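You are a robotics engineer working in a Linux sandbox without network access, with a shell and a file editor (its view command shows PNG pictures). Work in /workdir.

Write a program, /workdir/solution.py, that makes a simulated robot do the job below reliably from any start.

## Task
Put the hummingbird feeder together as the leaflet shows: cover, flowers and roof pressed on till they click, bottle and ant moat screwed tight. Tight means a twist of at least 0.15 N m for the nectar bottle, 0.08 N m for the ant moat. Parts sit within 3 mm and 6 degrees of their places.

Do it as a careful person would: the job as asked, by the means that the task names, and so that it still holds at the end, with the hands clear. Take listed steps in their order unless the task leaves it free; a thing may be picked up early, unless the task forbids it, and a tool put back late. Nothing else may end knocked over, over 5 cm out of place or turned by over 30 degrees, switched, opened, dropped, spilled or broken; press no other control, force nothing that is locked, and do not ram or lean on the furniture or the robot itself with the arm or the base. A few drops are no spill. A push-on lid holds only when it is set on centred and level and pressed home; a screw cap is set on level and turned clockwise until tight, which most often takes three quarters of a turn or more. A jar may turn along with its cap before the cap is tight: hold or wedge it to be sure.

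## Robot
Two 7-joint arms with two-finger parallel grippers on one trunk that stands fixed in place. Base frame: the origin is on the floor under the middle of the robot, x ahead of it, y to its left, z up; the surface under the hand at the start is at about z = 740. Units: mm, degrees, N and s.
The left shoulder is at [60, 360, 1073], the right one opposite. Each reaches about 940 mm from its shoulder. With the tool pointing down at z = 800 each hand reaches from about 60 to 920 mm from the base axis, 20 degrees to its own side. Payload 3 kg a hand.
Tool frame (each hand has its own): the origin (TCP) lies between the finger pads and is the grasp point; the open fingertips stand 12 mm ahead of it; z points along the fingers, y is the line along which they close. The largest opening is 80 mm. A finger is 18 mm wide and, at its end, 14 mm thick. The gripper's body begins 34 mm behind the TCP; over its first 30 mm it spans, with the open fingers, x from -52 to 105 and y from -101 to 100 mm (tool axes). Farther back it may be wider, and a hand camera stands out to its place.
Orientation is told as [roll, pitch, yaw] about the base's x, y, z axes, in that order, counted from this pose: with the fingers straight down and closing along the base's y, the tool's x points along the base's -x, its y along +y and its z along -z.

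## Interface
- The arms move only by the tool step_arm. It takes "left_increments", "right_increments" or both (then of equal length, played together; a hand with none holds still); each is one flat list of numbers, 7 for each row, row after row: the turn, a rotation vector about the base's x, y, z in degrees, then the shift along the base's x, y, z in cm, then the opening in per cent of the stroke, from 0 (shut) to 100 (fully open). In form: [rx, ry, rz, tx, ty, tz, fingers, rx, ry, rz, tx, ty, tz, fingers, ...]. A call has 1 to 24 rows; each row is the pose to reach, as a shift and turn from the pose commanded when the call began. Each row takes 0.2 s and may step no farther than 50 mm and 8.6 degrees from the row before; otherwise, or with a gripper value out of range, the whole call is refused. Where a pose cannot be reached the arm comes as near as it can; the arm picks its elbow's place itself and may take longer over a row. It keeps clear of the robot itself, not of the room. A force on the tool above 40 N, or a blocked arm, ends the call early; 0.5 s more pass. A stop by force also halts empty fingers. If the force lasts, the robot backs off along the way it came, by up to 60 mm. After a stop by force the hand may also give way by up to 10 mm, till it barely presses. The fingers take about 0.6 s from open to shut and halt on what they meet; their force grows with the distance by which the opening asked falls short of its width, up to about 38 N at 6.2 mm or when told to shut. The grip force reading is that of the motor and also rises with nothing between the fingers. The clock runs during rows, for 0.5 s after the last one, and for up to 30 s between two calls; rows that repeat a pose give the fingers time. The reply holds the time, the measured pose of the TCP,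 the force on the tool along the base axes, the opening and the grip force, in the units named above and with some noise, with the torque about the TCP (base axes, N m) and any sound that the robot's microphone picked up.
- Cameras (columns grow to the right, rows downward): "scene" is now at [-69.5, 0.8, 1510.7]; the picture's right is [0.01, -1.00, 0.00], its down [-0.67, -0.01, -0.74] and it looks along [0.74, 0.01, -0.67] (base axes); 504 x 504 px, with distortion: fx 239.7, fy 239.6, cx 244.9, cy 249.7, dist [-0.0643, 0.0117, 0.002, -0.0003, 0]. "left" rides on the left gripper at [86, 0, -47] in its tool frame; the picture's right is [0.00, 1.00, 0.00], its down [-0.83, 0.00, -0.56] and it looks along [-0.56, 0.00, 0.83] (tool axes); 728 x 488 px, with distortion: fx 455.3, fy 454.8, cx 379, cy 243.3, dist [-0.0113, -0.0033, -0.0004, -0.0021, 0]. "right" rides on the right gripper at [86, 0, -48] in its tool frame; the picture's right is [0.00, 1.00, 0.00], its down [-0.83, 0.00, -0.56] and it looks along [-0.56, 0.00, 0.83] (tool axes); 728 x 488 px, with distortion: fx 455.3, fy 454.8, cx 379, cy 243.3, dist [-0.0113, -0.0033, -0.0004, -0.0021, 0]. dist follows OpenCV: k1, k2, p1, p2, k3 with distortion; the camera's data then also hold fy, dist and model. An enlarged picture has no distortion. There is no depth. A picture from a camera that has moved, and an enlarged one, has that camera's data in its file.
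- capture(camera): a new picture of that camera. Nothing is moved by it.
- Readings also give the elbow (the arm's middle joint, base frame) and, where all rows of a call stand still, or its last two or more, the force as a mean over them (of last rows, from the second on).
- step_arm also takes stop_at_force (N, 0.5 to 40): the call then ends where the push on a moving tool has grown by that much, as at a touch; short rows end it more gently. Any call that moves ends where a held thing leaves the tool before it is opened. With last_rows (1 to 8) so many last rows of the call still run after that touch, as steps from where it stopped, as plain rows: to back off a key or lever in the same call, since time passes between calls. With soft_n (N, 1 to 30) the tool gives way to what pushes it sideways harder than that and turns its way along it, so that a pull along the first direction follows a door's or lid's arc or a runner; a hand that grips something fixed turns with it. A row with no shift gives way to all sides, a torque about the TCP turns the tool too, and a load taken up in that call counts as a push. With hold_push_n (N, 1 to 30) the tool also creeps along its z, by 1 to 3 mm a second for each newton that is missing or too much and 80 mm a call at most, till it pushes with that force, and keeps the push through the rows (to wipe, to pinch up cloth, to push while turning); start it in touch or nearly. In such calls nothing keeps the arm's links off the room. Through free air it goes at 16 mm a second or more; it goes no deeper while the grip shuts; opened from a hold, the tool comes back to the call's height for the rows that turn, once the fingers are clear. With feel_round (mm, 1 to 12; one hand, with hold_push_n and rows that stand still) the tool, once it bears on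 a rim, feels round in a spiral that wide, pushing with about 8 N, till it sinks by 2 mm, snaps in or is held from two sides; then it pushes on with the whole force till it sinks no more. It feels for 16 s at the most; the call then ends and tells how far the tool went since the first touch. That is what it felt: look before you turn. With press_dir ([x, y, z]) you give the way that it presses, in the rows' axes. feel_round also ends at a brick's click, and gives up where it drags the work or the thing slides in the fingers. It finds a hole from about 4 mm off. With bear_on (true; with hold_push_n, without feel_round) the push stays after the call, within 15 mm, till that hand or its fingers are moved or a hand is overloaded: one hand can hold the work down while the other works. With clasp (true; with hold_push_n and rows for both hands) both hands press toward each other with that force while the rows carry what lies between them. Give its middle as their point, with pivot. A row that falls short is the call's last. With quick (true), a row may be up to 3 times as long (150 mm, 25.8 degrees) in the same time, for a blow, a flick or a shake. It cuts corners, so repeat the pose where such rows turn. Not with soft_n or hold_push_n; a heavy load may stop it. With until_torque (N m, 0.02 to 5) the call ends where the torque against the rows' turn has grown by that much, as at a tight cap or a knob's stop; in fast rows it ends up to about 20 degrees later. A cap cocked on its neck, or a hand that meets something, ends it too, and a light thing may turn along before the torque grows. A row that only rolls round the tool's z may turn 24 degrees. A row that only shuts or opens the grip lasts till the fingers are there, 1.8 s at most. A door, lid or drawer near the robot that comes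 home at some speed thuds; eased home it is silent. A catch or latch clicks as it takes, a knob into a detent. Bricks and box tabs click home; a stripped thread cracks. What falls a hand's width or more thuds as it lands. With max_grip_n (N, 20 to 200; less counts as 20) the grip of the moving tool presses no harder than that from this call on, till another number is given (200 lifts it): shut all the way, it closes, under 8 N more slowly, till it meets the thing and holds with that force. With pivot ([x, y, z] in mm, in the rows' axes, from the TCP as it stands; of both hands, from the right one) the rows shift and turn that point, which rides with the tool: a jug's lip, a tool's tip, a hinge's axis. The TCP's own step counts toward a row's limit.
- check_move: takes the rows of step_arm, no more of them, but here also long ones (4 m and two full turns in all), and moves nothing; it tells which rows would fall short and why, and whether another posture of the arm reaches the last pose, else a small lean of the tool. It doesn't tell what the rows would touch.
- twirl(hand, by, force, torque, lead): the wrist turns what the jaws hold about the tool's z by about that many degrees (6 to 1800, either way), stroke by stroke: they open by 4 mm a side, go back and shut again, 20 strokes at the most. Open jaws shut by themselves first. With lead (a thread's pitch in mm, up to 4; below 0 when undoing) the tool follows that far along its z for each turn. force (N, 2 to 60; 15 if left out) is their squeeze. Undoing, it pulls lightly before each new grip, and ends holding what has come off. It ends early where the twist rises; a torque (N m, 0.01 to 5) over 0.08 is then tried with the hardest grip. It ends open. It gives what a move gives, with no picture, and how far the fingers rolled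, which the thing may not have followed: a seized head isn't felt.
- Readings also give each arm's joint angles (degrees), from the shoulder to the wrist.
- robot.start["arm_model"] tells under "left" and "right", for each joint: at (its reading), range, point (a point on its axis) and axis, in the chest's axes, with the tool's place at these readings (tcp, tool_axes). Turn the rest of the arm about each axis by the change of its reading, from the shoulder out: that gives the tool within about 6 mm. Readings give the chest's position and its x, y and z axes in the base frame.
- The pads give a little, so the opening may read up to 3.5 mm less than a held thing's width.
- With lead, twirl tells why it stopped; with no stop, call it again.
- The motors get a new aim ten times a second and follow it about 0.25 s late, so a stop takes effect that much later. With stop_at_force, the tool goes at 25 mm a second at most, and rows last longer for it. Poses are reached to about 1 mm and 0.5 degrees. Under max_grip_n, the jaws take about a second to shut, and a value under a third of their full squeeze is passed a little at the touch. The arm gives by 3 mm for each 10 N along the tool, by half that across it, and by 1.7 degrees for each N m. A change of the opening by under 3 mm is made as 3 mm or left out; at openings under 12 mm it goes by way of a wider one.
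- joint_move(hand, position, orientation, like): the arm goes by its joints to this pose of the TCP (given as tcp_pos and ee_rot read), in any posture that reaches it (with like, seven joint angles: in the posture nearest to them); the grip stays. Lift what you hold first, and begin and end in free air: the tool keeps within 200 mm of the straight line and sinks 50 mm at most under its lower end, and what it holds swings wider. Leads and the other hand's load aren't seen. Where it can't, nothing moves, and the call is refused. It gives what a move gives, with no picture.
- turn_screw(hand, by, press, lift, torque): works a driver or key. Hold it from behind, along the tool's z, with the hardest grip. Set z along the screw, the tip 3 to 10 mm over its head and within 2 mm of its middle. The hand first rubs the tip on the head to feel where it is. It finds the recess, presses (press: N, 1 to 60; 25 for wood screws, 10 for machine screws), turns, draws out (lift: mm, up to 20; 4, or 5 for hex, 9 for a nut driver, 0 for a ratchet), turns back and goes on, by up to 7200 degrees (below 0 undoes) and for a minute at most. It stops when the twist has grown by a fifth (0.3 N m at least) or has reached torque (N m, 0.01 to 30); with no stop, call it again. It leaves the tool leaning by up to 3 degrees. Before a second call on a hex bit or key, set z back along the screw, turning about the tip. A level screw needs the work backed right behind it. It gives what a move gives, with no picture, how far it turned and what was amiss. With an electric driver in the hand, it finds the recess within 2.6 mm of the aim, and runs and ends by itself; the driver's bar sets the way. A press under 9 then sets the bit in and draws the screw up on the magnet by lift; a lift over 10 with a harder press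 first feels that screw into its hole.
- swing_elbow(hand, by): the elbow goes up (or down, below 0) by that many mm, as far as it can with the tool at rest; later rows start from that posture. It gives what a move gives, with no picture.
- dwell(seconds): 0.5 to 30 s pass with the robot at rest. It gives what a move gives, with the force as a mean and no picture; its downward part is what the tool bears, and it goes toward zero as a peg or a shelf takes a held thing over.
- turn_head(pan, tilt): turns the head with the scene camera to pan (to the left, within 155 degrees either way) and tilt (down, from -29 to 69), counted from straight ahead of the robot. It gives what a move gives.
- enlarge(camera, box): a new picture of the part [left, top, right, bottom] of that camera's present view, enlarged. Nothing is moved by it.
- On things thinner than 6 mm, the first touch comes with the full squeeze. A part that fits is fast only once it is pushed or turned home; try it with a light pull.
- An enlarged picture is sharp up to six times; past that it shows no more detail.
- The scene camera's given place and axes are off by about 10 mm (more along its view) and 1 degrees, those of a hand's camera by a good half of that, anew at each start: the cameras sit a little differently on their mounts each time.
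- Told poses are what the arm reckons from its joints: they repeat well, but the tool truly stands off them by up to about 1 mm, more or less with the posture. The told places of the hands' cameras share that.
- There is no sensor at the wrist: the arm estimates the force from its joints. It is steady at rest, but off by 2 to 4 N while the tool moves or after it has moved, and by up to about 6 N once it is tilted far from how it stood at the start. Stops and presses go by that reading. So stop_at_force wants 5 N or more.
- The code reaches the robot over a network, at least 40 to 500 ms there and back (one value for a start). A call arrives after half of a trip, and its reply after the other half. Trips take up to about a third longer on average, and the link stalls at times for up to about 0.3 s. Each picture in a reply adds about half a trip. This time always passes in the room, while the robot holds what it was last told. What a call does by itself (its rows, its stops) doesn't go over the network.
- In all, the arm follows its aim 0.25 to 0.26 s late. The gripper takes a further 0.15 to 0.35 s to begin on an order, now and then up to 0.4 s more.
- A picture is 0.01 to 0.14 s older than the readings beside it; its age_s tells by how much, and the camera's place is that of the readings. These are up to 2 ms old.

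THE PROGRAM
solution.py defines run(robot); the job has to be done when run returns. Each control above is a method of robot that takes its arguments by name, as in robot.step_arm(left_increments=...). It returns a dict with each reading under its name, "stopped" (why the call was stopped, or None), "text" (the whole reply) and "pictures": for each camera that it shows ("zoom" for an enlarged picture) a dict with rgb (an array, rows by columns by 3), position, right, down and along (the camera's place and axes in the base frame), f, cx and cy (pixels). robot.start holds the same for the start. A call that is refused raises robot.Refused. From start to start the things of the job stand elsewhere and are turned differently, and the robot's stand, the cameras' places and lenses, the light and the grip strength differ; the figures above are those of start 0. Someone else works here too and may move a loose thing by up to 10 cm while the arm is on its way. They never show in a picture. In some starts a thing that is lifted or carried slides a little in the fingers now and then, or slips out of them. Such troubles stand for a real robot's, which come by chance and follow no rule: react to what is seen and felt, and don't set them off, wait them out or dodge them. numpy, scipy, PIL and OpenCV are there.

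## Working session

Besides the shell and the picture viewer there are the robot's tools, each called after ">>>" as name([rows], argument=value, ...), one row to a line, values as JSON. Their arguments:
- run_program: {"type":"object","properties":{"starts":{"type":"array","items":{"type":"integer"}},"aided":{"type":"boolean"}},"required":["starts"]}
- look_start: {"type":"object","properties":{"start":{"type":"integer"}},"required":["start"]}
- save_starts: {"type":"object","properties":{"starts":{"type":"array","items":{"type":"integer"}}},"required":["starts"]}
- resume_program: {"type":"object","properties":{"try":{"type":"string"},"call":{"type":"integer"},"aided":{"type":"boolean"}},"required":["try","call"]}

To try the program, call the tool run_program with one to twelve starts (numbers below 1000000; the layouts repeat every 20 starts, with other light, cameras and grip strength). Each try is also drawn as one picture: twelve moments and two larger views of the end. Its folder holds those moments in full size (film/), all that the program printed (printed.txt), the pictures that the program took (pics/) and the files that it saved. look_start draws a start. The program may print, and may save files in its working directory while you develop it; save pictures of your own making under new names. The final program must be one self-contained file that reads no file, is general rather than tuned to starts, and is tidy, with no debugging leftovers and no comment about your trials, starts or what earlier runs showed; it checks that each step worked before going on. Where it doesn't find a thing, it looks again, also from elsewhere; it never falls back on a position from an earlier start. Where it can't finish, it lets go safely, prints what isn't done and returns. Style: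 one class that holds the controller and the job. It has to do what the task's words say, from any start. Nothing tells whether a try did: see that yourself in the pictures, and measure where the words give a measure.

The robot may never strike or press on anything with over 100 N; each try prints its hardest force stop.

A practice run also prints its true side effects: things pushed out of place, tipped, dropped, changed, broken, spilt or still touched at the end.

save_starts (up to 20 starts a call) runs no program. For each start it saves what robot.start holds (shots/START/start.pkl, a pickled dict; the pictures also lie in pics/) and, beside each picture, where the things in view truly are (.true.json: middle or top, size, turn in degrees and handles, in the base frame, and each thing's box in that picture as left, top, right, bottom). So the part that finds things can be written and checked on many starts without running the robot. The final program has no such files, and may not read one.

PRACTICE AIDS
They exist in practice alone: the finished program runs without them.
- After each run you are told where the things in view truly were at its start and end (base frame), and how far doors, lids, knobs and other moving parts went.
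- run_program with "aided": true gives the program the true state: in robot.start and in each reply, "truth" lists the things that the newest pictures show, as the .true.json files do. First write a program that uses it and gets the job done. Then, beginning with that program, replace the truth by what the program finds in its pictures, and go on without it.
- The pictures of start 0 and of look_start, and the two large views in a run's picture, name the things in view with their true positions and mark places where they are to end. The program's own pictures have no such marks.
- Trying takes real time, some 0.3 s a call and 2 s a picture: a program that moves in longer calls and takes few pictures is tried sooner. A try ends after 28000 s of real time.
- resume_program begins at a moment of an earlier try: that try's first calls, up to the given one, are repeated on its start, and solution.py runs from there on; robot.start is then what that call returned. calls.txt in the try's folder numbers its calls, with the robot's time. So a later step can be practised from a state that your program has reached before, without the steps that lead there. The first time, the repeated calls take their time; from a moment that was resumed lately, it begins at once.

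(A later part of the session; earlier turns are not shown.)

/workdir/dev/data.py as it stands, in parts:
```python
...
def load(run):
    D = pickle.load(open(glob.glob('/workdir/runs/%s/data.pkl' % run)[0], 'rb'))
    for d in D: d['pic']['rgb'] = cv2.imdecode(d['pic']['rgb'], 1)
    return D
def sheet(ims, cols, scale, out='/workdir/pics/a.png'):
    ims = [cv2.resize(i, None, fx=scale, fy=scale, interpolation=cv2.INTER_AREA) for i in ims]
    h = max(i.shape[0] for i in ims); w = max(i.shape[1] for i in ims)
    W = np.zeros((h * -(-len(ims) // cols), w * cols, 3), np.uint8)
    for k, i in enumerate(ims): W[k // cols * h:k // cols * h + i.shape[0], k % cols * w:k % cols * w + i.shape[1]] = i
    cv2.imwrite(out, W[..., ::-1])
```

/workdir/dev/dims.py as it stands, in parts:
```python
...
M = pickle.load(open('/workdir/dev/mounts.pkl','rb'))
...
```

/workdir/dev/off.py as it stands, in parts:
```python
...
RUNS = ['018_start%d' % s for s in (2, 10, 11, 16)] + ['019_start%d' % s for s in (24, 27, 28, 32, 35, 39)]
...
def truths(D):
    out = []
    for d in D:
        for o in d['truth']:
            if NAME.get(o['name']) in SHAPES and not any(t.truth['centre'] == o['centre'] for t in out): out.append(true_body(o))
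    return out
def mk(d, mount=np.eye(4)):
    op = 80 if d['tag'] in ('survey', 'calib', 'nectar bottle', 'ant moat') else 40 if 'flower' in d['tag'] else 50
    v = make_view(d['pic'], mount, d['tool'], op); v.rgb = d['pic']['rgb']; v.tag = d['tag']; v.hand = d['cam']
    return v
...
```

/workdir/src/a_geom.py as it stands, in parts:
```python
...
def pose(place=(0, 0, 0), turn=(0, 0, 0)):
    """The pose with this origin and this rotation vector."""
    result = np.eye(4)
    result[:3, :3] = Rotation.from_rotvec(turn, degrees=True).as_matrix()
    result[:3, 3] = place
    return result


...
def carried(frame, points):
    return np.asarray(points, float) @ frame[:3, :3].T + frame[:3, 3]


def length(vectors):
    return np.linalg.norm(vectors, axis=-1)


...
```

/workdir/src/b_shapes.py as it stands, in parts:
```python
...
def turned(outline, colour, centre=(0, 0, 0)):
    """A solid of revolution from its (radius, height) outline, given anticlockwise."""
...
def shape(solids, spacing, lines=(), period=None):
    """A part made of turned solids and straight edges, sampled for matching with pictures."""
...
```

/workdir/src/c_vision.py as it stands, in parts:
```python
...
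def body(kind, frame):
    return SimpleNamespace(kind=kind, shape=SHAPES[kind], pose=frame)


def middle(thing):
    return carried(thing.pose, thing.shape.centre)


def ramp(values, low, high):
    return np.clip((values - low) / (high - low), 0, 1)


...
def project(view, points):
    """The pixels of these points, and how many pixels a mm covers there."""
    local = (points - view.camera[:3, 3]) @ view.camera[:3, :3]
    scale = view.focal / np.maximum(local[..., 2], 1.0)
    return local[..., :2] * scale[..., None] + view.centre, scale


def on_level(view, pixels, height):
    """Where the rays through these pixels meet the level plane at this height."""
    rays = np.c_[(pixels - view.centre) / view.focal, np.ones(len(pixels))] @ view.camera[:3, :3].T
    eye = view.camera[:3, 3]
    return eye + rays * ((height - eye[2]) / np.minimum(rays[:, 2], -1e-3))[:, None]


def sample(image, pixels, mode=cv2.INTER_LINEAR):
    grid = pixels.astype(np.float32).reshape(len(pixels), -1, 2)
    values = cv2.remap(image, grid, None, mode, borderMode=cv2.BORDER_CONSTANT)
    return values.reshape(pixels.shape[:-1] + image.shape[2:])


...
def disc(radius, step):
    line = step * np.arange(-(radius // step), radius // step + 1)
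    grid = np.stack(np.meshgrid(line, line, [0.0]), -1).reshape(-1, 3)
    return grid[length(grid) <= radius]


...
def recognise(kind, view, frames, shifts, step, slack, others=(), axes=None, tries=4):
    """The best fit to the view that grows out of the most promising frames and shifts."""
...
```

View /workdir/pics/a.png

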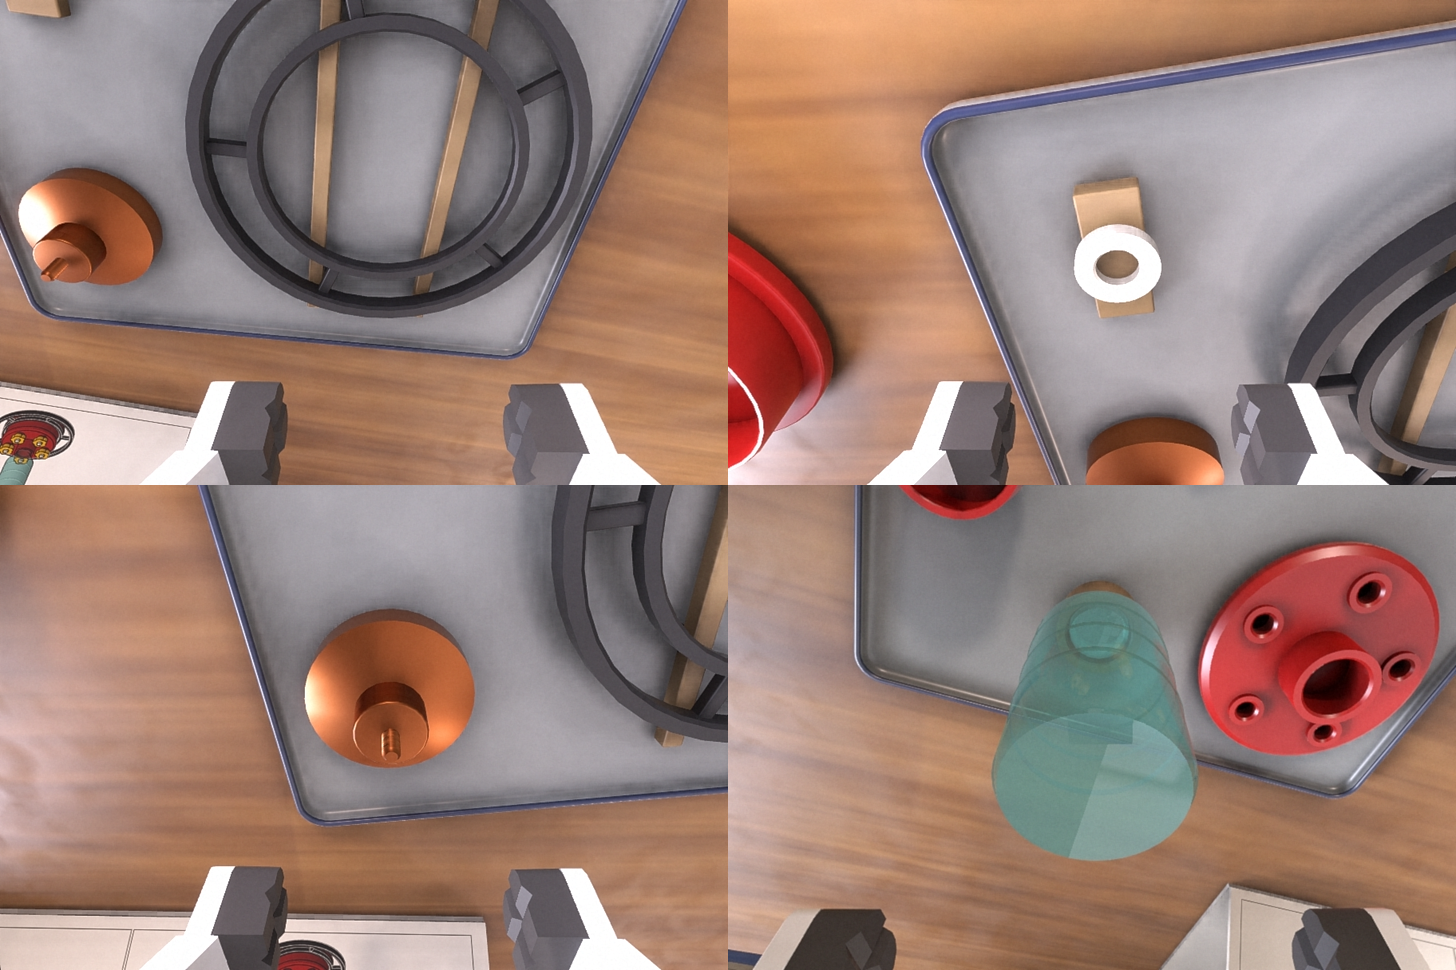

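```bash
cd /workdir/dev; cat > ba.py <<'E'
from dims import *
from scipy.optimize import least_squares
SHAPES['holder']=shape([turned([(5,0),(10.5,0),(10.5,14.6),(5.8,14.6),(5,13.8)], "brown")],1.5)
FL=pickle.load(open('fl.pkl','rb'))
OBS={}
for run in RUNS:
    D = load(run); T = truths(D)
    V=[mk(d,M[run,'right']) for d in D if d['cam']=='right' and d['tag']!='survey']
    tr=[t for t in T if t.kind=='flower tray'][0]
    fl=[body('flower',p) for r,p,o in FL if r==run]
    allf=[t for t in T if t.kind=='flower']
    obj=fl+[body('holder',pose(carried(tr.pose,s)+[0,0,4])) for s in [(-76,56,0),(-82,0,0),(-76,-56,0)] if min(length(f.pose[:2,3]-carried(tr.pose,s)[:2]) for f in allf)>20]+[t for t in T if t.kind in('cover',)]
    obs=[]
    for i,o in enumerate(obj):
        for k,v in enumerate(V):
            px,sc=project(v,middle(o)); m=o.shape.radius*sc*.7
            if not (m<px[0]<728-m and m<px[1]<400-m): continue
            b=recognise(o.kind,v,[o.pose],disc(5,1),1,[3,3,.01,.01,.01,2 if o.kind!='holder' else .01],[t for t in T if t.kind in('bottle','moat')])
            if b.edges<.6: continue
            ref=np.array([0,0,{'flower':19,'holder':12,'cover':15}[o.kind]])
            obs.append((i,k,*project(v,carried(b.pose,ref))[0]))
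    P0=np.array([carried(o.pose,[0,0,{'flower':19,'holder':12,'cover':15}[o.kind]]) for o in obj])
    OBS[run]=(np.array(obs),P0,[(v.told,v.focal,v.centre,v.tool,v.tag) for v in V])
pickle.dump(OBS,open('obs.pkl','wb'))
E
time python3 ba.py
cat > ba2.py <<'E'
from dims import *
from scipy.optimize import least_squares
OBS=pickle.load(open('obs.pkl','rb'))
np.set_printoptions(suppress=True,linewidth=200)
for run,(obs,P0,C) in OBS.items():
    m0=M[run,'right']; I=obs[:,0].astype(int);K=obs[:,1].astype(int)
    def res(x,sig):
        x=x*sig; m=m0@pose(x[:3],x[3:6]); P=P0+x[10:10+3*len(P0)].reshape(-1,3); S=x[10+3*len(P0):].reshape(-1,3)
        out=[]
        for i,k,u in zip(I,K,obs[:,2:]):
            c=C[k][0]@m; l=(P[i]+S[k]-c[:3,3])@c[:3,:3]; n=l[:2]/l[2]
            out.append((n*(1+x[7]*(n@n))*C[k][1]*(1+x[6])+C[k][2]+x[8:10]-u))
        return np.ravel(out)
    print(run,len(obs))
    for name,ms,ls,vs in (('fixed',0,0,0),('mount',1,0,0),('lens',1,1,0),('mount+view',1,0,1),('all',1,1,1)):
        sig=np.r_[np.array([3,3,3,1,1,1])*ms,np.array([.02,.02,4,4])*ls,[3,3,.5]*len(P0),[.3*vs]*3*len(C)]
        r=least_squares(lambda x:np.r_[res(x,sig)/.5,x],np.zeros(len(sig)),loss='soft_l1')
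        x=r.x*sig
        print('  %-10s rms %.2f'%(name,np.sqrt(np.mean(res(r.x,sig)**2))),x[:6].round(2),x[6:10].round(3),'dz',x[12:10+3*len(P0):3].mean().round(2))
E
time python3 ba2.py
```

```text
018_start2 48
  fixed      rms 0.42 [0. 0. 0. 0. 0. 0.] [0. 0. 0. 0.] dz -1.09
  mount      rms 0.29 [ 0.43  0.23 -0.91  0.02 -0.09 -0.01] [ 0. -0. -0.  0.] dz -0.71
  lens       rms 0.26 [ 0.3   0.13  0.23  0.33 -0.09 -0.  ] [-0.005  0.    -0.309 -2.695] dz -0.65
  mount+view rms 0.11 [ 0.3   0.38 -1.07  0.03 -0.06 -0.01] [-0.  0. -0.  0.] dz -0.55
  all        rms 0.09 [ 0.16  0.37 -0.51  0.25 -0.06 -0.01] [-0.003  0.002 -0.283 -1.797] dz -0.51
018_start10 38
  fixed      rms 0.65 [0. 0. 0. 0. 0. 0.] [0. 0. 0. 0.] dz -0.71
  mount      rms 0.26 [-0.03  0.4  -1.27 -0.   -0.05  0.1 ] [-0. -0.  0.  0.] dz 0.09
  lens       rms 0.25 [-0.04  0.39 -1.8  -0.02 -0.04  0.11] [0.002 0.001 0.103 0.113] dz 0.07
  mount+view rms 0.11 [ 0.08  0.45 -1.3   0.01 -0.08  0.1 ] [0. 0. 0. 0.] dz 0.11
  all        rms 0.09 [ 0.05  0.32 -1.59  0.02 -0.08  0.1 ] [ 0.002 -0.001 -0.077 -0.358] dz 0.11
018_start11 52
  fixed      rms 0.48 [0. 0. 0. 0. 0. 0.] [0. 0. 0. 0.] dz -0.08
  mount      rms 0.33 [-0.1  -0.26 -0.23 -0.01  0.02 -0.03] [ 0. -0.  0.  0.] dz -0.28
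  lens       rms 0.27 [-0.47 -0.8   1.2   0.33 -0.07 -0.04] [-0.005 -0.001 -1.63  -3.696] dz -0.42
  mount+view rms 0.14 [-0.14 -0.62  0.05 -0.06  0.03 -0.04] [-0.  0.  0.  0.] dz -0.64
  all        rms 0.12 [-0.38 -0.89  0.81  0.18 -0.02 -0.05] [-0.003  0.001 -0.993 -2.457] dz -0.66
018_start16 40
  fixed      rms 0.53 [0. 0. 0. 0. 0. 0.] [0. 0. 0. 0.] dz -0.84
  mount      rms 0.27 [-0.25  0.31 -1.61 -0.01  0.07 -0.08] [-0.  0.  0.  0.] dz 0.07
  lens       rms 0.24 [-0.39  0.22 -1.86  0.14 -0.03 -0.07] [ 0.001  0.002 -1.128 -1.194] dz -0.07
  mount+view rms 0.11 [-0.16  0.26 -1.27  0.01  0.05 -0.08] [0. 0. 0. 0.] dz -0.2
  all        rms 0.10 [-0.36  0.11 -1.46  0.11  0.02 -0.08] [ 0.001 -0.    -0.609 -1.12 ] dz -0.2
019_start24 50
  fixed      rms 0.49 [0. 0. 0. 0. 0. 0.] [0. 0. 0. 0.] dz -0.21
  mount      rms 0.37 [-0.22  0.04 -0.34  0.05  0.06 -0.08] [ 0. -0.  0.  0.] dz -0.34
  lens       rms 0.29 [-0.59  0.11  1.03  0.17 -0.12 -0.07] [-0.006 -0.002 -2.365 -0.665] dz -0.38
  mount+view rms 0.14 [ 0.01  0.01 -0.27  0.06  0.01 -0.09] [-0. -0. -0.  0.] dz -0.44
  all        rms 0.14 [-0.27  0.05  0.71  0.19 -0.05 -0.09] [-0.004 -0.002 -1.099 -0.881] dz -0.44
019_start27 41
  fixed      rms 0.50 [0. 0. 0. 0. 0. 0.] [0. 0. 0. 0.] dz -0.84
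  mount      rms 0.28 [-0.09  0.05 -1.05 -0.06  0.04 -0.11] [-0.  0.  0. -0.] dz -0.17
  lens       rms 0.25 [-0.25 -0.02 -0.96  0.07 -0.04 -0.1 ] [-0.     0.    -1.062 -1.162] dz -0.18
  mount+view rms 0.11 [ 0.02  0.02 -0.9  -0.04  0.01 -0.11] [-0.  0.  0. -0.] dz -0.36
  all        rms 0.11 [-0.08 -0.01 -0.47  0.14 -0.01 -0.1 ] [-0.002 -0.    -0.435 -1.492] dz -0.37
019_start28 52
  fixed      rms 0.41 [0. 0. 0. 0. 0. 0.] [0. 0. 0. 0.] dz -0.8
  mount      rms 0.20 [-0.27  0.28 -1.03  0.01  0.07  0.02] [-0.  0. -0. -0.] dz -0.29
  lens       rms 0.18 [-0.28  0.1  -0.42  0.22  0.03  0.02] [-0.002  0.    -0.346 -1.987] dz -0.3
  mount+view rms 0.11 [-0.13  0.13 -0.82  0.01  0.04  0.01] [ 0. -0. -0.  0.] dz -0.47
  all        rms 0.09 [-0.14 -0.12 -0.34  0.17  0.    0.01] [-0.002 -0.001 -0.305 -1.808] dz -0.45
019_start32 46
  fixed      rms 0.67 [0. 0. 0. 0. 0. 0.] [0. 0. 0. 0.] dz 0.12
  mount      rms 0.28 [ 0.35  0.07  0.01  0.12 -0.13  0.2 ] [ 0. -0. -0. -0.] dz -0.44
  lens       rms 0.27 [ 0.36 -0.05  0.25  0.15 -0.12  0.19] [-0.    -0.002  0.161 -0.459] dz -0.41
  mount+view rms 0.14 [ 0.04 -0.21  0.44  0.09 -0.07  0.22] [-0. -0. -0. -0.] dz -0.75
  all        rms 0.12 [-0.01 -0.43  0.38  0.15 -0.07  0.22] [ 0.001 -0.002 -0.158 -1.022] dz -0.74
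019_start35 45
  fixed      rms 0.67 [0. 0. 0. 0. 0. 0.] [0. 0. 0. 0.] dz -1.32
  mount      rms 0.56 [-0.02  0.03 -1.03 -0.03 -0.03  0.  ] [ 0.  0.  0. -0.] dz -0.88
  lens       rms 0.53 [0.06 0.16 0.14 0.38 0.   0.  ] [-0.006  0.002  0.387 -3.112] dz -0.78
  mount+view rms 0.44 [ 0.05  0.14 -0.97 -0.   -0.04  0.02] [ 0. -0.  0.  0.] dz -0.9
  all        rms 0.42 [-0.16  0.27 -0.2   0.34 -0.06  0.03] [-0.005  0.003 -0.595 -2.544] dz -0.88
019_start39 40
  fixed      rms 0.62 [0. 0. 0. 0. 0. 0.] [0. 0. 0. 0.] dz -0.71
  mount      rms 0.48 [ 0.2   0.83 -1.01  0.13 -0.06  0.07] [ 0. -0.  0.  0.] dz -0.07
  lens       rms 0.47 [ 0.08  0.81 -0.55  0.14 -0.1   0.07] [-0.002 -0.001 -0.629 -0.158] dz -0.05
  mount+view rms 0.38 [-0.01  0.77 -0.82  0.13 -0.01  0.09] [ 0. -0. -0.  0.] dz -0.2
  all        rms 0.38 [-0.15  0.63 -0.57  0.24 -0.04  0.09] [-0.001 -0.001 -0.53  -1.176] dz -0.21
real	0m37.467s
user	0m36.928s
sys	0m0.513s

real	0m34.028s
user	1m5.352s
sys	0m0.054s
```

```bash
cd /workdir/dev; cat > t2.py <<'E'
from dims import *
# cross-section carving: for each (offset, z) in the rim's cross-section, how strong is the edge there over all views
ims=[]
for name,hand in (('flower tray','right'),('perch tray','left')):
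  for axis in (0,1):
    acc=np.zeros((120,160)); accb=np.zeros((120,160)); cnt=np.zeros((120,160))
    for run in RUNS:
        D = load(run); T=truths(D)
        o=[o for d in D for o in d['truth'] if o['name']==name][0]
        F=pose([*o['centre'][:2],740],(0,0,o['yaw']+90))
        for d in D:
            if d['cam']!=hand or d['tag']=='survey': continue
            v=mk(d,M[run,hand]); hsv=cv2.cvtColor(v.rgb.astype(np.float32)/255,cv2.COLOR_RGB2HSV)
            blue=(ramp(abs(hsv[...,0]-232),30,15)*ramp(hsv[...,1],.2,.35)).astype(np.float32)
            half=(125,150)[axis]
            off,z=np.meshgrid(np.linspace(-14,6,160),np.linspace(24,-1,120)*1.0)
            for sg in (-1,1):
                for t in np.linspace(-100,100,9):
                    P=np.stack([sg*(half+off),t+0*off,z],-1) if axis==0 else np.stack([t+0*off,sg*(half+off),z],-1)
                    px=project(v,carried(F,P))[0]; fr=sample(v.free,px,cv2.INTER_NEAREST)
                    if fr.min()==0: continue
                    accb+=sample(blue,px); cnt+=1
    im=(accb/cnt); print(name,axis,im.max(),np.unravel_index(im.argmax(),im.shape), off.flat[im.argmax()], z.flat[im.argmax()])
    ims.append(cv2.applyColorMap((im/im.max()*255).astype(np.uint8),cv2.COLORMAP_JET)[...,::-1])
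sheet([cv2.resize(i,None,fx=3,fy=3) for i in ims],2,1)
E
time python3 t2.py
```

```text
flower tray 0 0.06573530927606147 (np.int64(63), np.int64(93)) -2.30188679245283 10.76470588235294
flower tray 1 0.06154671458038319 (np.int64(69), np.int64(103)) -1.0440251572327046 9.504201680672269
perch tray 0 0.3087092252119916 (np.int64(67), np.int64(104)) -0.9182389937106912 9.92436974789916
perch tray 1 0.283481477791282 (np.int64(61), np.int64(97)) -1.79874213836478 11.184873949579831
real	0m35.271s
user	0m34.530s
sys	0m0.806s
```

View /workdir/pics/a.png

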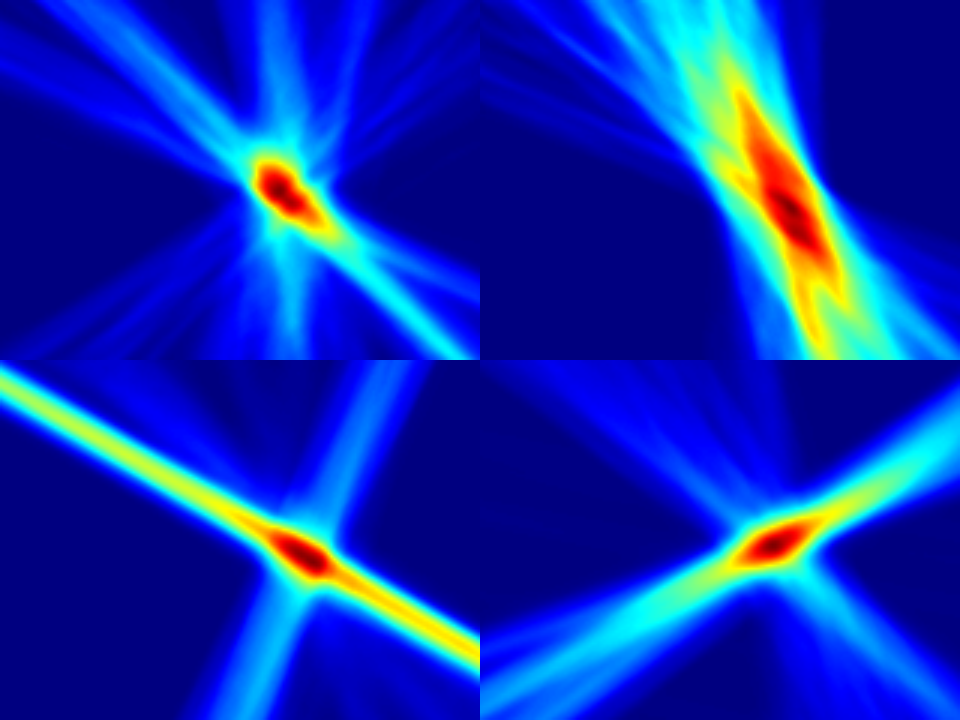

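```bash
cd /workdir/dev; cat > t2.py <<'E'
from dims import *
ims=[]
for run in RUNS:
    D = load(run); ims+=[D[0]['pic']['rgb'],D[1]['pic']['rgb']]
sheet(ims,4,.5)
E
time python3 t2.py
```

```text
real	0m2.411s
user	0m2.497s
sys	0m0.082s
```

View /workdir/pics/a.png

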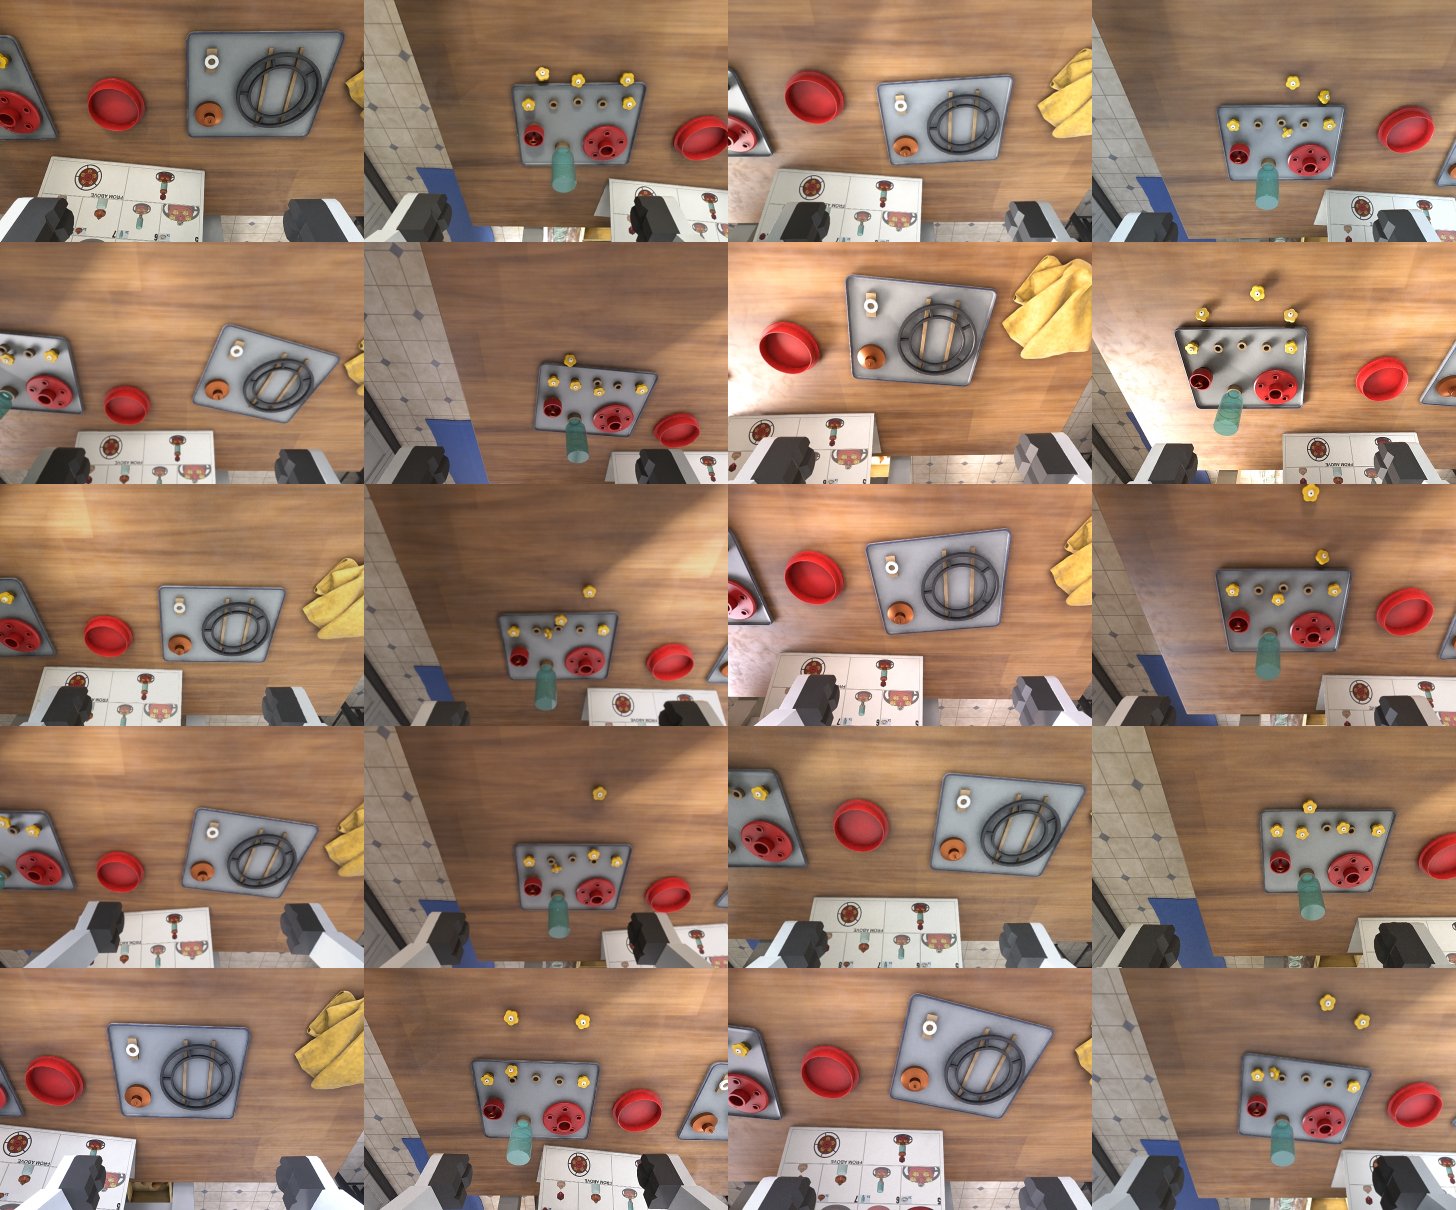

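```bash
cd /workdir; cat tab.py; python3 tab.py | cut -c1-260 | head -60; python3 - <<'E'
import json,glob
for s in (0,4,11):
    for f in glob.glob(f'/workdir/shots/{s}/pics/*scene*.true.json'):
        t=json.load(open(f)); t=t['things'] if isinstance(t,dict) else t
        print([ {k:v for k,v in o.items() if k!='box'} for o in t if 'leaf' in o['name'] or 'cloth' in o['name'] or 'towel' in o['name']], {o['name'] for o in t})
E
```

```text
import json,pickle
for i in range(20):
    s=pickle.load(open(f'shots/{i}/start.pkl','rb'))
    t=json.load(open(f'shots/{i}/pics/000_scene.true.json'))['things']
    print(i,'L',s['left_tcp_pos'],s['left_ee_rot'],'R',s['right_tcp_pos'],s['right_ee_rot'],s['head pan, tilt'], 'f',s['pictures']['scene']['f'],s['pictures']['left']['f'],s['pictures']['right']['f'], s['pictures']['left']['rgb'].shape)
    print('   ',' '.join(f"{o['name'].split()[-1][:6]}({o['centre'][0]:.0f},{o['centre'][1]:.0f},{o['centre'][2]:.0f};{o['yaw']:.0f}{';T%d'%o['tilt'] if o['tilt'] else ''})" for o in t))
0 L [595.7, 315.8, 1046.9] [0.0, -0.1, 0.0] R [599.2, -238.6, 1089.6] [0.0, 0.0, 0.0] [0.5, 42.3] f 239.7 455.3 455.3 (488, 728, 3)
    basin(689,187,757;-169) ring(701,520,757;-78) washer(662,364,754;-78) cover(769,-64,762;-96) flower(647,-13,759;-96) flower(659,-88,756;50) flower(518,-128,752;-80) flower(471,-43,752;-101) flower(623,-236,759;-4) bottle(772,-175,808;-96) roof(784,389,769;
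1 L [580.0, 315.3, 1066.9] [0.0, 0.0, 0.0] R [637.1, -146.9, 1072.7] [0.0, 0.0, 0.0] [6.2, 46.6] f 244.2 455.3 455.3 (488, 728, 3)
    basin(621,231,757;-5) ring(627,580,757;-92) washer(553,437,754;-92) cover(655,-5,762;-90) flower(528,32,759;-90) flower(379,-65,752;-34) flower(351,-123,752;99) flower(431,-30,752;178) flower(528,-192,759;2) bottle(670,-115,808;-90) roof(678,434,769;-92) m
2 L [547.2, 280.1, 1071.5] [0.0, 0.0, 0.0] R [497.3, -208.8, 1053.1] [0.0, 0.0, 0.0] [13.2, 57.7] f 248.5 455.3 455.3 (488, 728, 3)
    basin(631,241,757;157) ring(596,596,757;-89) washer(527,451,754;-89) cover(652,1,762;-88) flower(524,34,759;-88) flower(469,22,752;-111) flower(463,-157,751;23;T49) flower(473,-82,752;126) flower(530,-190,759;4) bottle(670,-109,808;-88) roof(652,452,769;-8
3 L [488.8, 219.4, 1069.7] [0.1, 0.0, 0.0] R [628.2, -236.5, 1057.6] [0.0, 0.0, 0.0] [11.2, 38.9] f 245.8 455.3 455.3 (488, 728, 3)
    basin(746,196,757;-112) ring(734,524,757;-94) washer(654,384,754;-94) cover(763,-51,762;-93) flower(638,-7,759;-93) flower(454,-99,752;138) flower(659,-166,755;-16;T49) flower(603,-179,756;-129) flower(627,-231,759;-1) bottle(772,-161,808;-93) roof(779,375
4 L [505.5, 195.4, 1079.9] [0.0, 0.1, 0.0] R [502.6, -170.2, 1023.8] [0.0, 0.0, 0.0] [7.8, 36.5] f 246.3 455.3 455.3 (488, 728, 3)
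    basin(765,192,757;100) ring(740,530,757;-91) washer(668,386,754;-91) cover(764,-51,762;-89) flower(636,-16,759;-89) flower(528,-60,752;-70) flower(606,-123,756;-156) flower(652,-155,755;5;T49) flower(641,-240,759;3) bottle(781,-161,808;-89) roof(793,384,76
5 L [512.1, 229.2, 1024.8] [0.0, 0.0, 0.0] R [569.3, -212.7, 979.9] [0.0, 0.1, 0.0] [11.7, 50.6] f 236.1 455.3 455.3 (488, 728, 3)
    basin(703,182,757;5) ring(629,538,757;-93) washer(551,397,754;-93) cover(655,-55,762;-90) flower(528,-18,759;-90) flower(394,-113,752;-41) flower(557,-67,756;165) flower(377,-201,752;-33) flower(528,-242,759;2) bottle(670,-165,808;-90) roof(676,390,769;-93
6 L [597.7, 164.2, 987.5] [0.0, 0.1, 0.1] R [572.8, -362.3, 1066.7] [0.0, 0.1, 0.1] [11.6, 50.2] f 240.8 455.3 455.3 (488, 728, 3)
    basin(631,134,757;-166) ring(581,474,757;-75) washer(551,315,754;-75) cover(655,-105,762;-90) flower(528,-68,759;-90) flower(406,-125,752;-14) flower(436,-203,752;42) flower(560,-200,756;107) flower(528,-292,759;2) bottle(670,-215,808;-90) roof(672,348,769
7 L [591.2, 219.8, 1057.5] [0.0, 0.0, 0.1] R [575.1, -252.2, 992.9] [0.0, 0.0, 0.0] [12.6, 51.8] f 238.3 455.3 455.3 (488, 728, 3)
    basin(598,163,757;-19) ring(620,493,757;-83) washer(567,341,754;-83) cover(655,-55,762;-90) flower(528,-18,759;-90) flower(457,-52,751;-123;T49) flower(554,-142,756;33) flower(335,-84,752;143) flower(528,-242,759;2) bottle(670,-165,808;-90) roof(691,355,76
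8 L [478.4, 299.1, 1028.1] [0.0, 0.0, 0.0] R [604.7, -189.5, 1004.2] [0.1, 0.0, 0.0] [9.6, 47.3] f 259.8 455.3 455.3 (488, 728, 3)
    basin(763,211,757;38) ring(724,586,757;-99) washer(633,453,754;-99) cover(755,-5,762;-90) flower(628,32,759;-90) flower(447,-35,752;142) flower(607,-29,756;7) flower(657,-123,755;-10;T49) flower(628,-192,759;2) bottle(770,-115,808;-90) roof(756,434,769;-99
9 L [637.6, 244.8, 1026.7] [0.0, 0.0, 0.0] R [582.1, -295.8, 982.1] [0.0, 0.0, 0.0] [4.7, 46.6] f 226.3 455.3 455.3 (488, 728, 3)
    basin(614,151,757;37) ring(672,540,757;-87) washer(611,391,754;-87) cover(739,-57,762;-91) flower(613,-18,759;-91) flower(432,-184,752;15) flower(594,-179,756;177) flower(455,-36,752;-58) flower(610,-242,759;1) bottle(753,-167,808;-91) roof(735,398,769;-87
10 L [563.1, 259.9, 999.4] [0.0, 0.0, 0.0] R [625.7, -304.7, 1031.5] [0.0, 0.1, -0.1] [-1.9, 53.8] f 224.5 455.3 455.3 (488, 728, 3)
    basin(605,176,757;-7) ring(681,519,757;-86) washer(622,370,754;-86) cover(705,-55,762;-90) flower(578,-18,759;-90) flower(474,-106,752;-36) flower(511,-37,751;-37;T49) flower(605,-116,755;-43;T49) flower(578,-242,759;2) bottle(720,-165,808;-90) roof(747,37
11 L [465.9, 254.9, 1042.8] [0.0, 0.0, 0.0] R [610.0, -260.0, 1081.0] [0.0, 0.0, 0.0] [16.0, 45.7] f 248.5 455.3 455.3 (488, 728, 3)
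    basin(816,240,757;95) ring(742,639,757;-106) washer(634,519,754;-106) cover(770,42,762;-96) flower(648,91,759;-96) flower(658,-15,756;-19) flower(571,-95,751;45;T49) flower(637,-77,759;-27) flower(626,-132,759;-4) bottle(775,-69,808;-96) roof(754,484,769;-
12 L [553.1, 357.2, 1075.6] [0.0, -0.1, 0.0] R [405.8, -62.2, 1090.2] [0.0, 0.0, 0.0] [15.7, 49.4] f 253.5 455.3 455.3 (488, 728, 3)
    basin(611,276,757;-59) ring(628,642,757;-95) washer(546,503,754;-95) cover(655,45,762;-90) flower(528,82,759;-90) flower(474,-73,752;142) flower(522,4,756;-129) flower(534,-86,759;-21) flower(528,-142,759;2) bottle(670,-65,808;-90) roof(671,493,769;-95) mo
13 L [667.3, 176.7, 1068.0] [0.0, 0.0, 0.0] R [530.6, -371.3, 1042.5] [-0.1, -0.1, 0.2] [3.2, 48.1] f 277.6 455.3 455.3 (488, 728, 3)
    basin(708,57,757;123) ring(740,399,757;-92) washer(666,256,754;-92) cover(755,-155,762;-90) flower(628,-118,759;-90) flower(634,-174,759;-67) flower(518,-222,752;-72) flower(508,-131,752;-118) flower(628,-342,759;2) bottle(770,-265,808;-90) roof(791,252,76
14 L [462.4, 292.9, 1012.3] [0.0, 0.0, 0.0] R [479.1, -77.7, 1037.5] [0.0, 0.0, 0.0] [12.5, 47.5] f 291.9 455.3 455.3 (488, 728, 3)
    basin(716,257,757;-72) ring(683,622,757;-97) washer(596,486,754;-97) cover(732,40,762;-92) flower(606,82,759;-92) flower(570,-10,756;43) flower(456,19,752;-75) flower(580,-93,756;99) flower(598,-142,759;0) bottle(743,-71,808;-92) roof(720,471,769;-97) moat
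15 L [525.5, 148.3, 1027.5] [0.0, -0.1, 0.0] R [557.7, -271.3, 1054.6] [0.0, 0.0, 0.0] [4.8, 41.2] f 275.8 455.3 455.3 (488, 728, 3)
    basin(649,86,757;18) ring(638,425,757;-92) washer(564,282,754;-92) cover(678,-106,762;-92) flower(552,-65,759;-92) flower(404,-221,752;-47) flower(529,-231,755;101;T49) flower(411,-77,752;-53) flower(545,-289,759;0) bottle(690,-217,808;-92) roof(689,278,76
16 L [563.9, 203.6, 1081.1] [0.0, 0.0, 0.0] R [636.5, -285.6, 1003.6] [0.0, 0.0, 0.0] [4.8, 43.1] f 289.4 455.3 455.3 (488, 728, 3)
    basin(631,116,757;-124) ring(616,450,757;-96) washer(530,314,754;-96) cover(655,-155,762;-90) flower(528,-118,759;-90) flower(454,-305,751;-93;T49) flower(458,-120,751;-87;T49) flower(406,-186,752;-48) flower(528,-342,759;2) bottle(670,-265,808;-90) roof(6
17 L [547.6, 255.4, 1056.8] [0.0, 0.0, 0.0] R [564.1, -251.5, 992.5] [0.0, -0.1, 0.0] [10.4, 56.1] f 283.7 455.3 455.3 (488, 728, 3)
    basin(581,138,757;-156) ring(611,507,757;-98) washer(521,373,754;-98) cover(663,-51,762;-90) flower(536,-14,759;-90) flower(524,-92,756;-13) flower(379,-22,752;154) flower(523,-193,756;13) flower(535,-238,759;2) bottle(677,-161,808;-90) roof(645,356,769;-9
18 L [508.6, 210.7, 1041.4] [-0.1, 0.0, 0.1] R [500.0, -261.4, 1022.1] [0.0, 0.0, 0.0] [4.6, 47.5] f 293.8 455.3 455.3 (488, 728, 3)
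    basin(582,135,757;-144) ring(644,545,757;-99) washer(552,413,754;-99) cover(655,-55,762;-90) flower(528,-18,759;-90) flower(464,-39,751;-77;T49) flower(437,-145,752;137) flower(550,-151,756;85) flower(528,-242,759;2) bottle(670,-165,808;-90) roof(676,394,7
19 L [614.3, 302.5, 1083.6] [0.0, -0.1, 0.0] R [503.1, -200.5, 1086.3] [0.0, 0.0, 0.0] [13.8, 50.3] f 263.8 455.3 455.3 (488, 728, 3)
    basin(629,205,757;-76) ring(625,551,757;-104) washer(523,427,754;-104) cover(686,-17,762;-98) flower(565,36,759;-98) flower(380,-47,752;7) flower(534,-147,755;156;T49) flower(415,26,752;95) flower(535,-185,759;-6) bottle(686,-128,808;-98) roof(644,397,769;
[] {'feeder basin', 'neck washer', 'feeder cover', 'perch ring', 'ant moat', 'perch tray', 'nectar bottle', 'copper roof', 'feeder flower', 'flower tray'}
[] {'feeder basin', 'neck washer', 'feeder cover', 'perch ring', 'ant moat', 'nectar bottle', 'copper roof', 'feeder flower', 'flower tray'}
[] {'feeder basin', 'neck washer', 'feeder cover', 'perch ring', 'ant moat', 'nectar bottle', 'copper roof', 'feeder flower', 'flower tray'}
```

```bash
cd /workdir/dev; cat > t2.py <<'E'
from dims import *
ims=[]
run='019_start27'; D=load(run)
def rect(d,F,z,hand):
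    v=mk(d,M[run,hand]); x,y=np.meshgrid(np.arange(-130,130,.4),np.arange(-160,160,.4),indexing='ij')
    im=sample(v.rgb,project(v,carried(F,np.stack([x,y,0*x+z],-1)))[0]).copy()
    for k in range(-120,130,20): im[int((k+130)/.4),::4]=(255,0,0) if k else (0,255,0)
    for k in range(-160,160,20): im[::4,int((k+160)/.4)]=(255,0,0) if k else (0,255,0)
    return im
def fr(name):
    o=[o for d in D for o in d['truth'] if o['name']==name][0]; return pose([*o['centre'][:2],740],(0,0,o['yaw']+90))
sheet([rect(D[0],fr('perch tray'),12,'left'),rect(D[8],fr('perch tray'),12,'left'),rect(D[17],fr('flower tray'),22,'right'),rect(D[18],fr('flower tray'),22,'right')],2,.9)
E
python3 t2.py
```

```text
(no output)
```

View /workdir/pics/a.png

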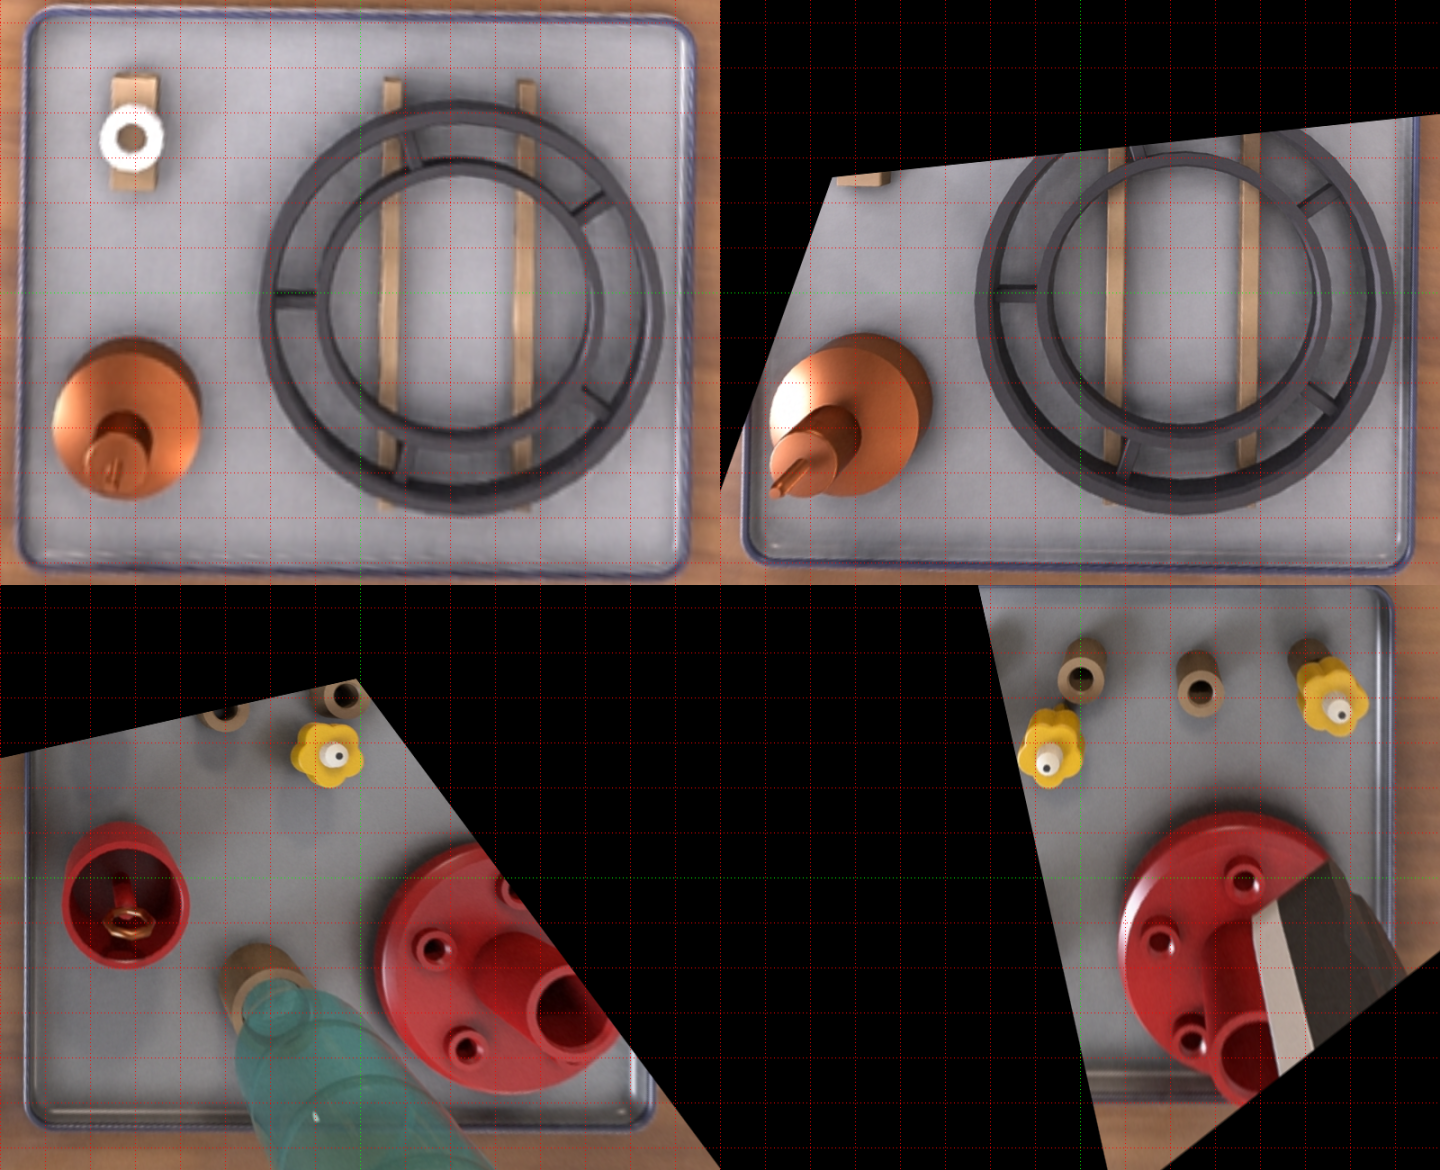

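```bash
cd /workdir/dev; cat > t2.py <<'E'
from dims import *
ims=[]
for run in RUNS[:6]:
    D = load(run); ims+=[D[2]['pic']['rgb']]
sheet(ims,3,1)
E
time python3 t2.py
```

```text
real	0m1.753s
user	0m1.838s
sys	0m0.066s
```

View /workdir/pics/a.png

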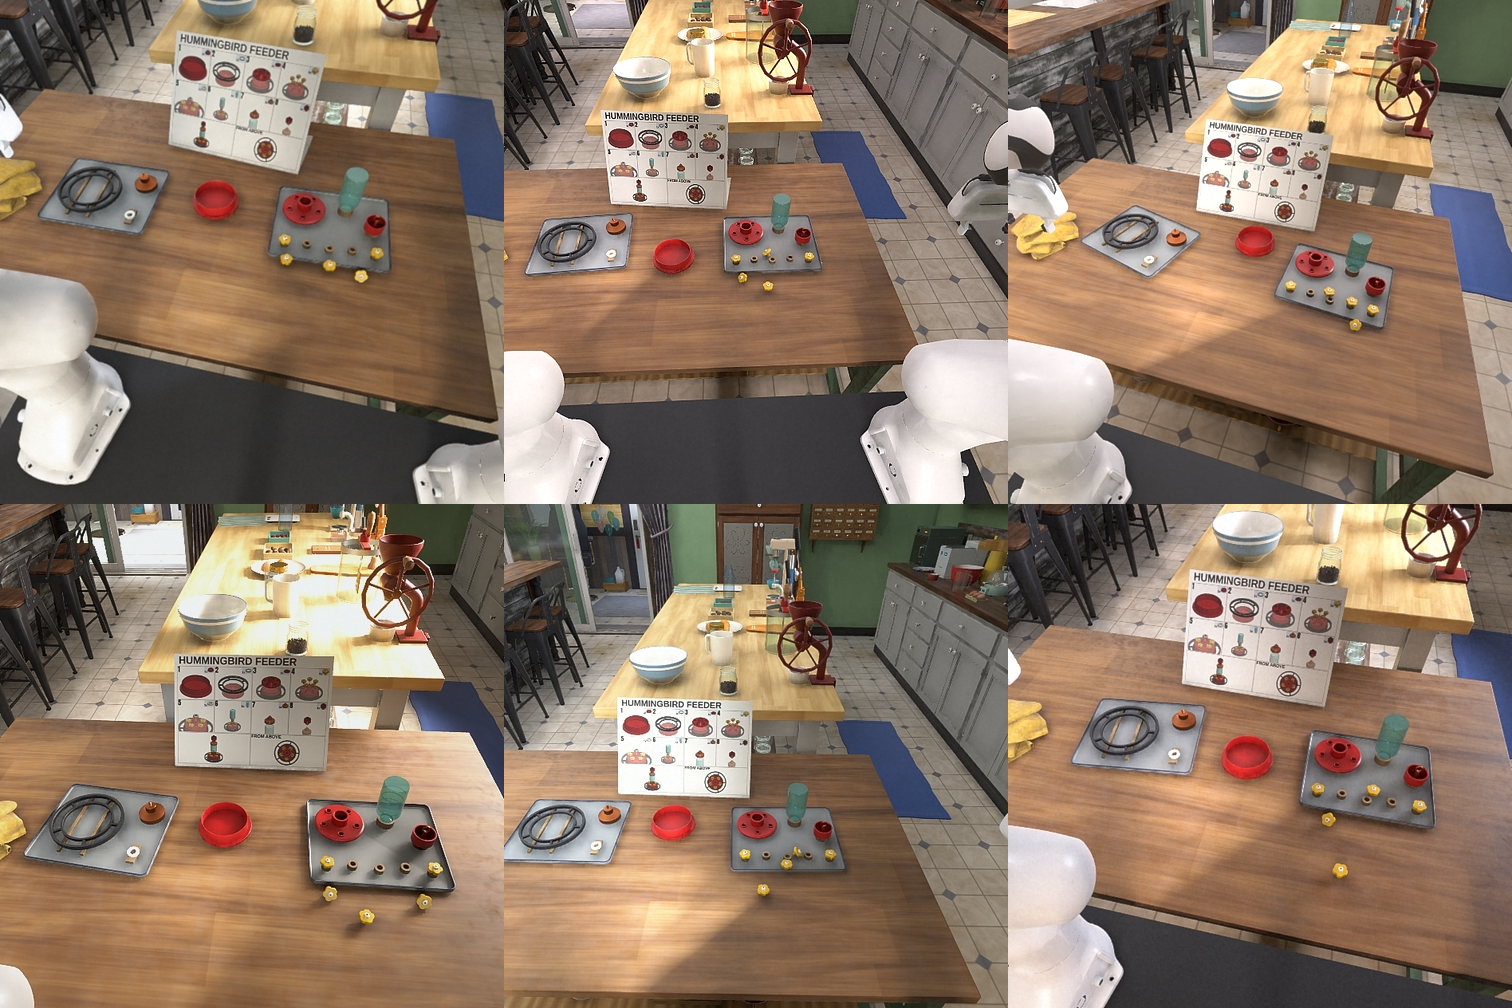

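```bash
cd /workdir/dev; cat > t2.py <<'E'
from dims import *
D=load('019_start24'); v=mk(D[0],M['019_start24','left'])
P=on_level(v,np.array([[125,512],[511,521]])/1.4,740); print(P, length(P[0]-P[1]))
s=mk(D[2]); Q=np.array([[618,795-504],[723,797-504],[617,699-504],[726,702-504]])-[504,0]
B=on_level(s,Q[:2].astype(float),740); print(B)
# top corners: choose z so that the width equals bottom width
for z in (980,990,1000,1010,1020): T=on_level(s,Q[2:].astype(float),z); print(z,T.round(),length(T[0]-T[1]),length(B[0]-B[1]))
E
python3 t2.py
```

```text
[[903.39536459 -35.20866219 740.        ]
 [917.39826313 390.60098216 740.        ]] 426.0398272378793
[[893.82805155 387.16452276 740.        ]
 [884.99948581  55.66971998 740.        ]]
980 [[1077.  390.  980.]
 [1057.   46.  980.]] 344.3272977448653 331.6123457342646
990 [[1056.  383.  990.]
 [1036.   46.  990.]] 337.9295404474876 331.6123457342646
1000 [[1035.  376. 1000.]
 [1016.   45. 1000.]] 331.53178315011013 331.6123457342646
1010 [[1014.  368. 1010.]
 [ 995.   44. 1010.]] 325.1340258527324 331.6123457342646
1020 [[ 993.  361. 1020.]
 [ 974.   43. 1020.]] 318.73626855535474 331.6123457342646
```

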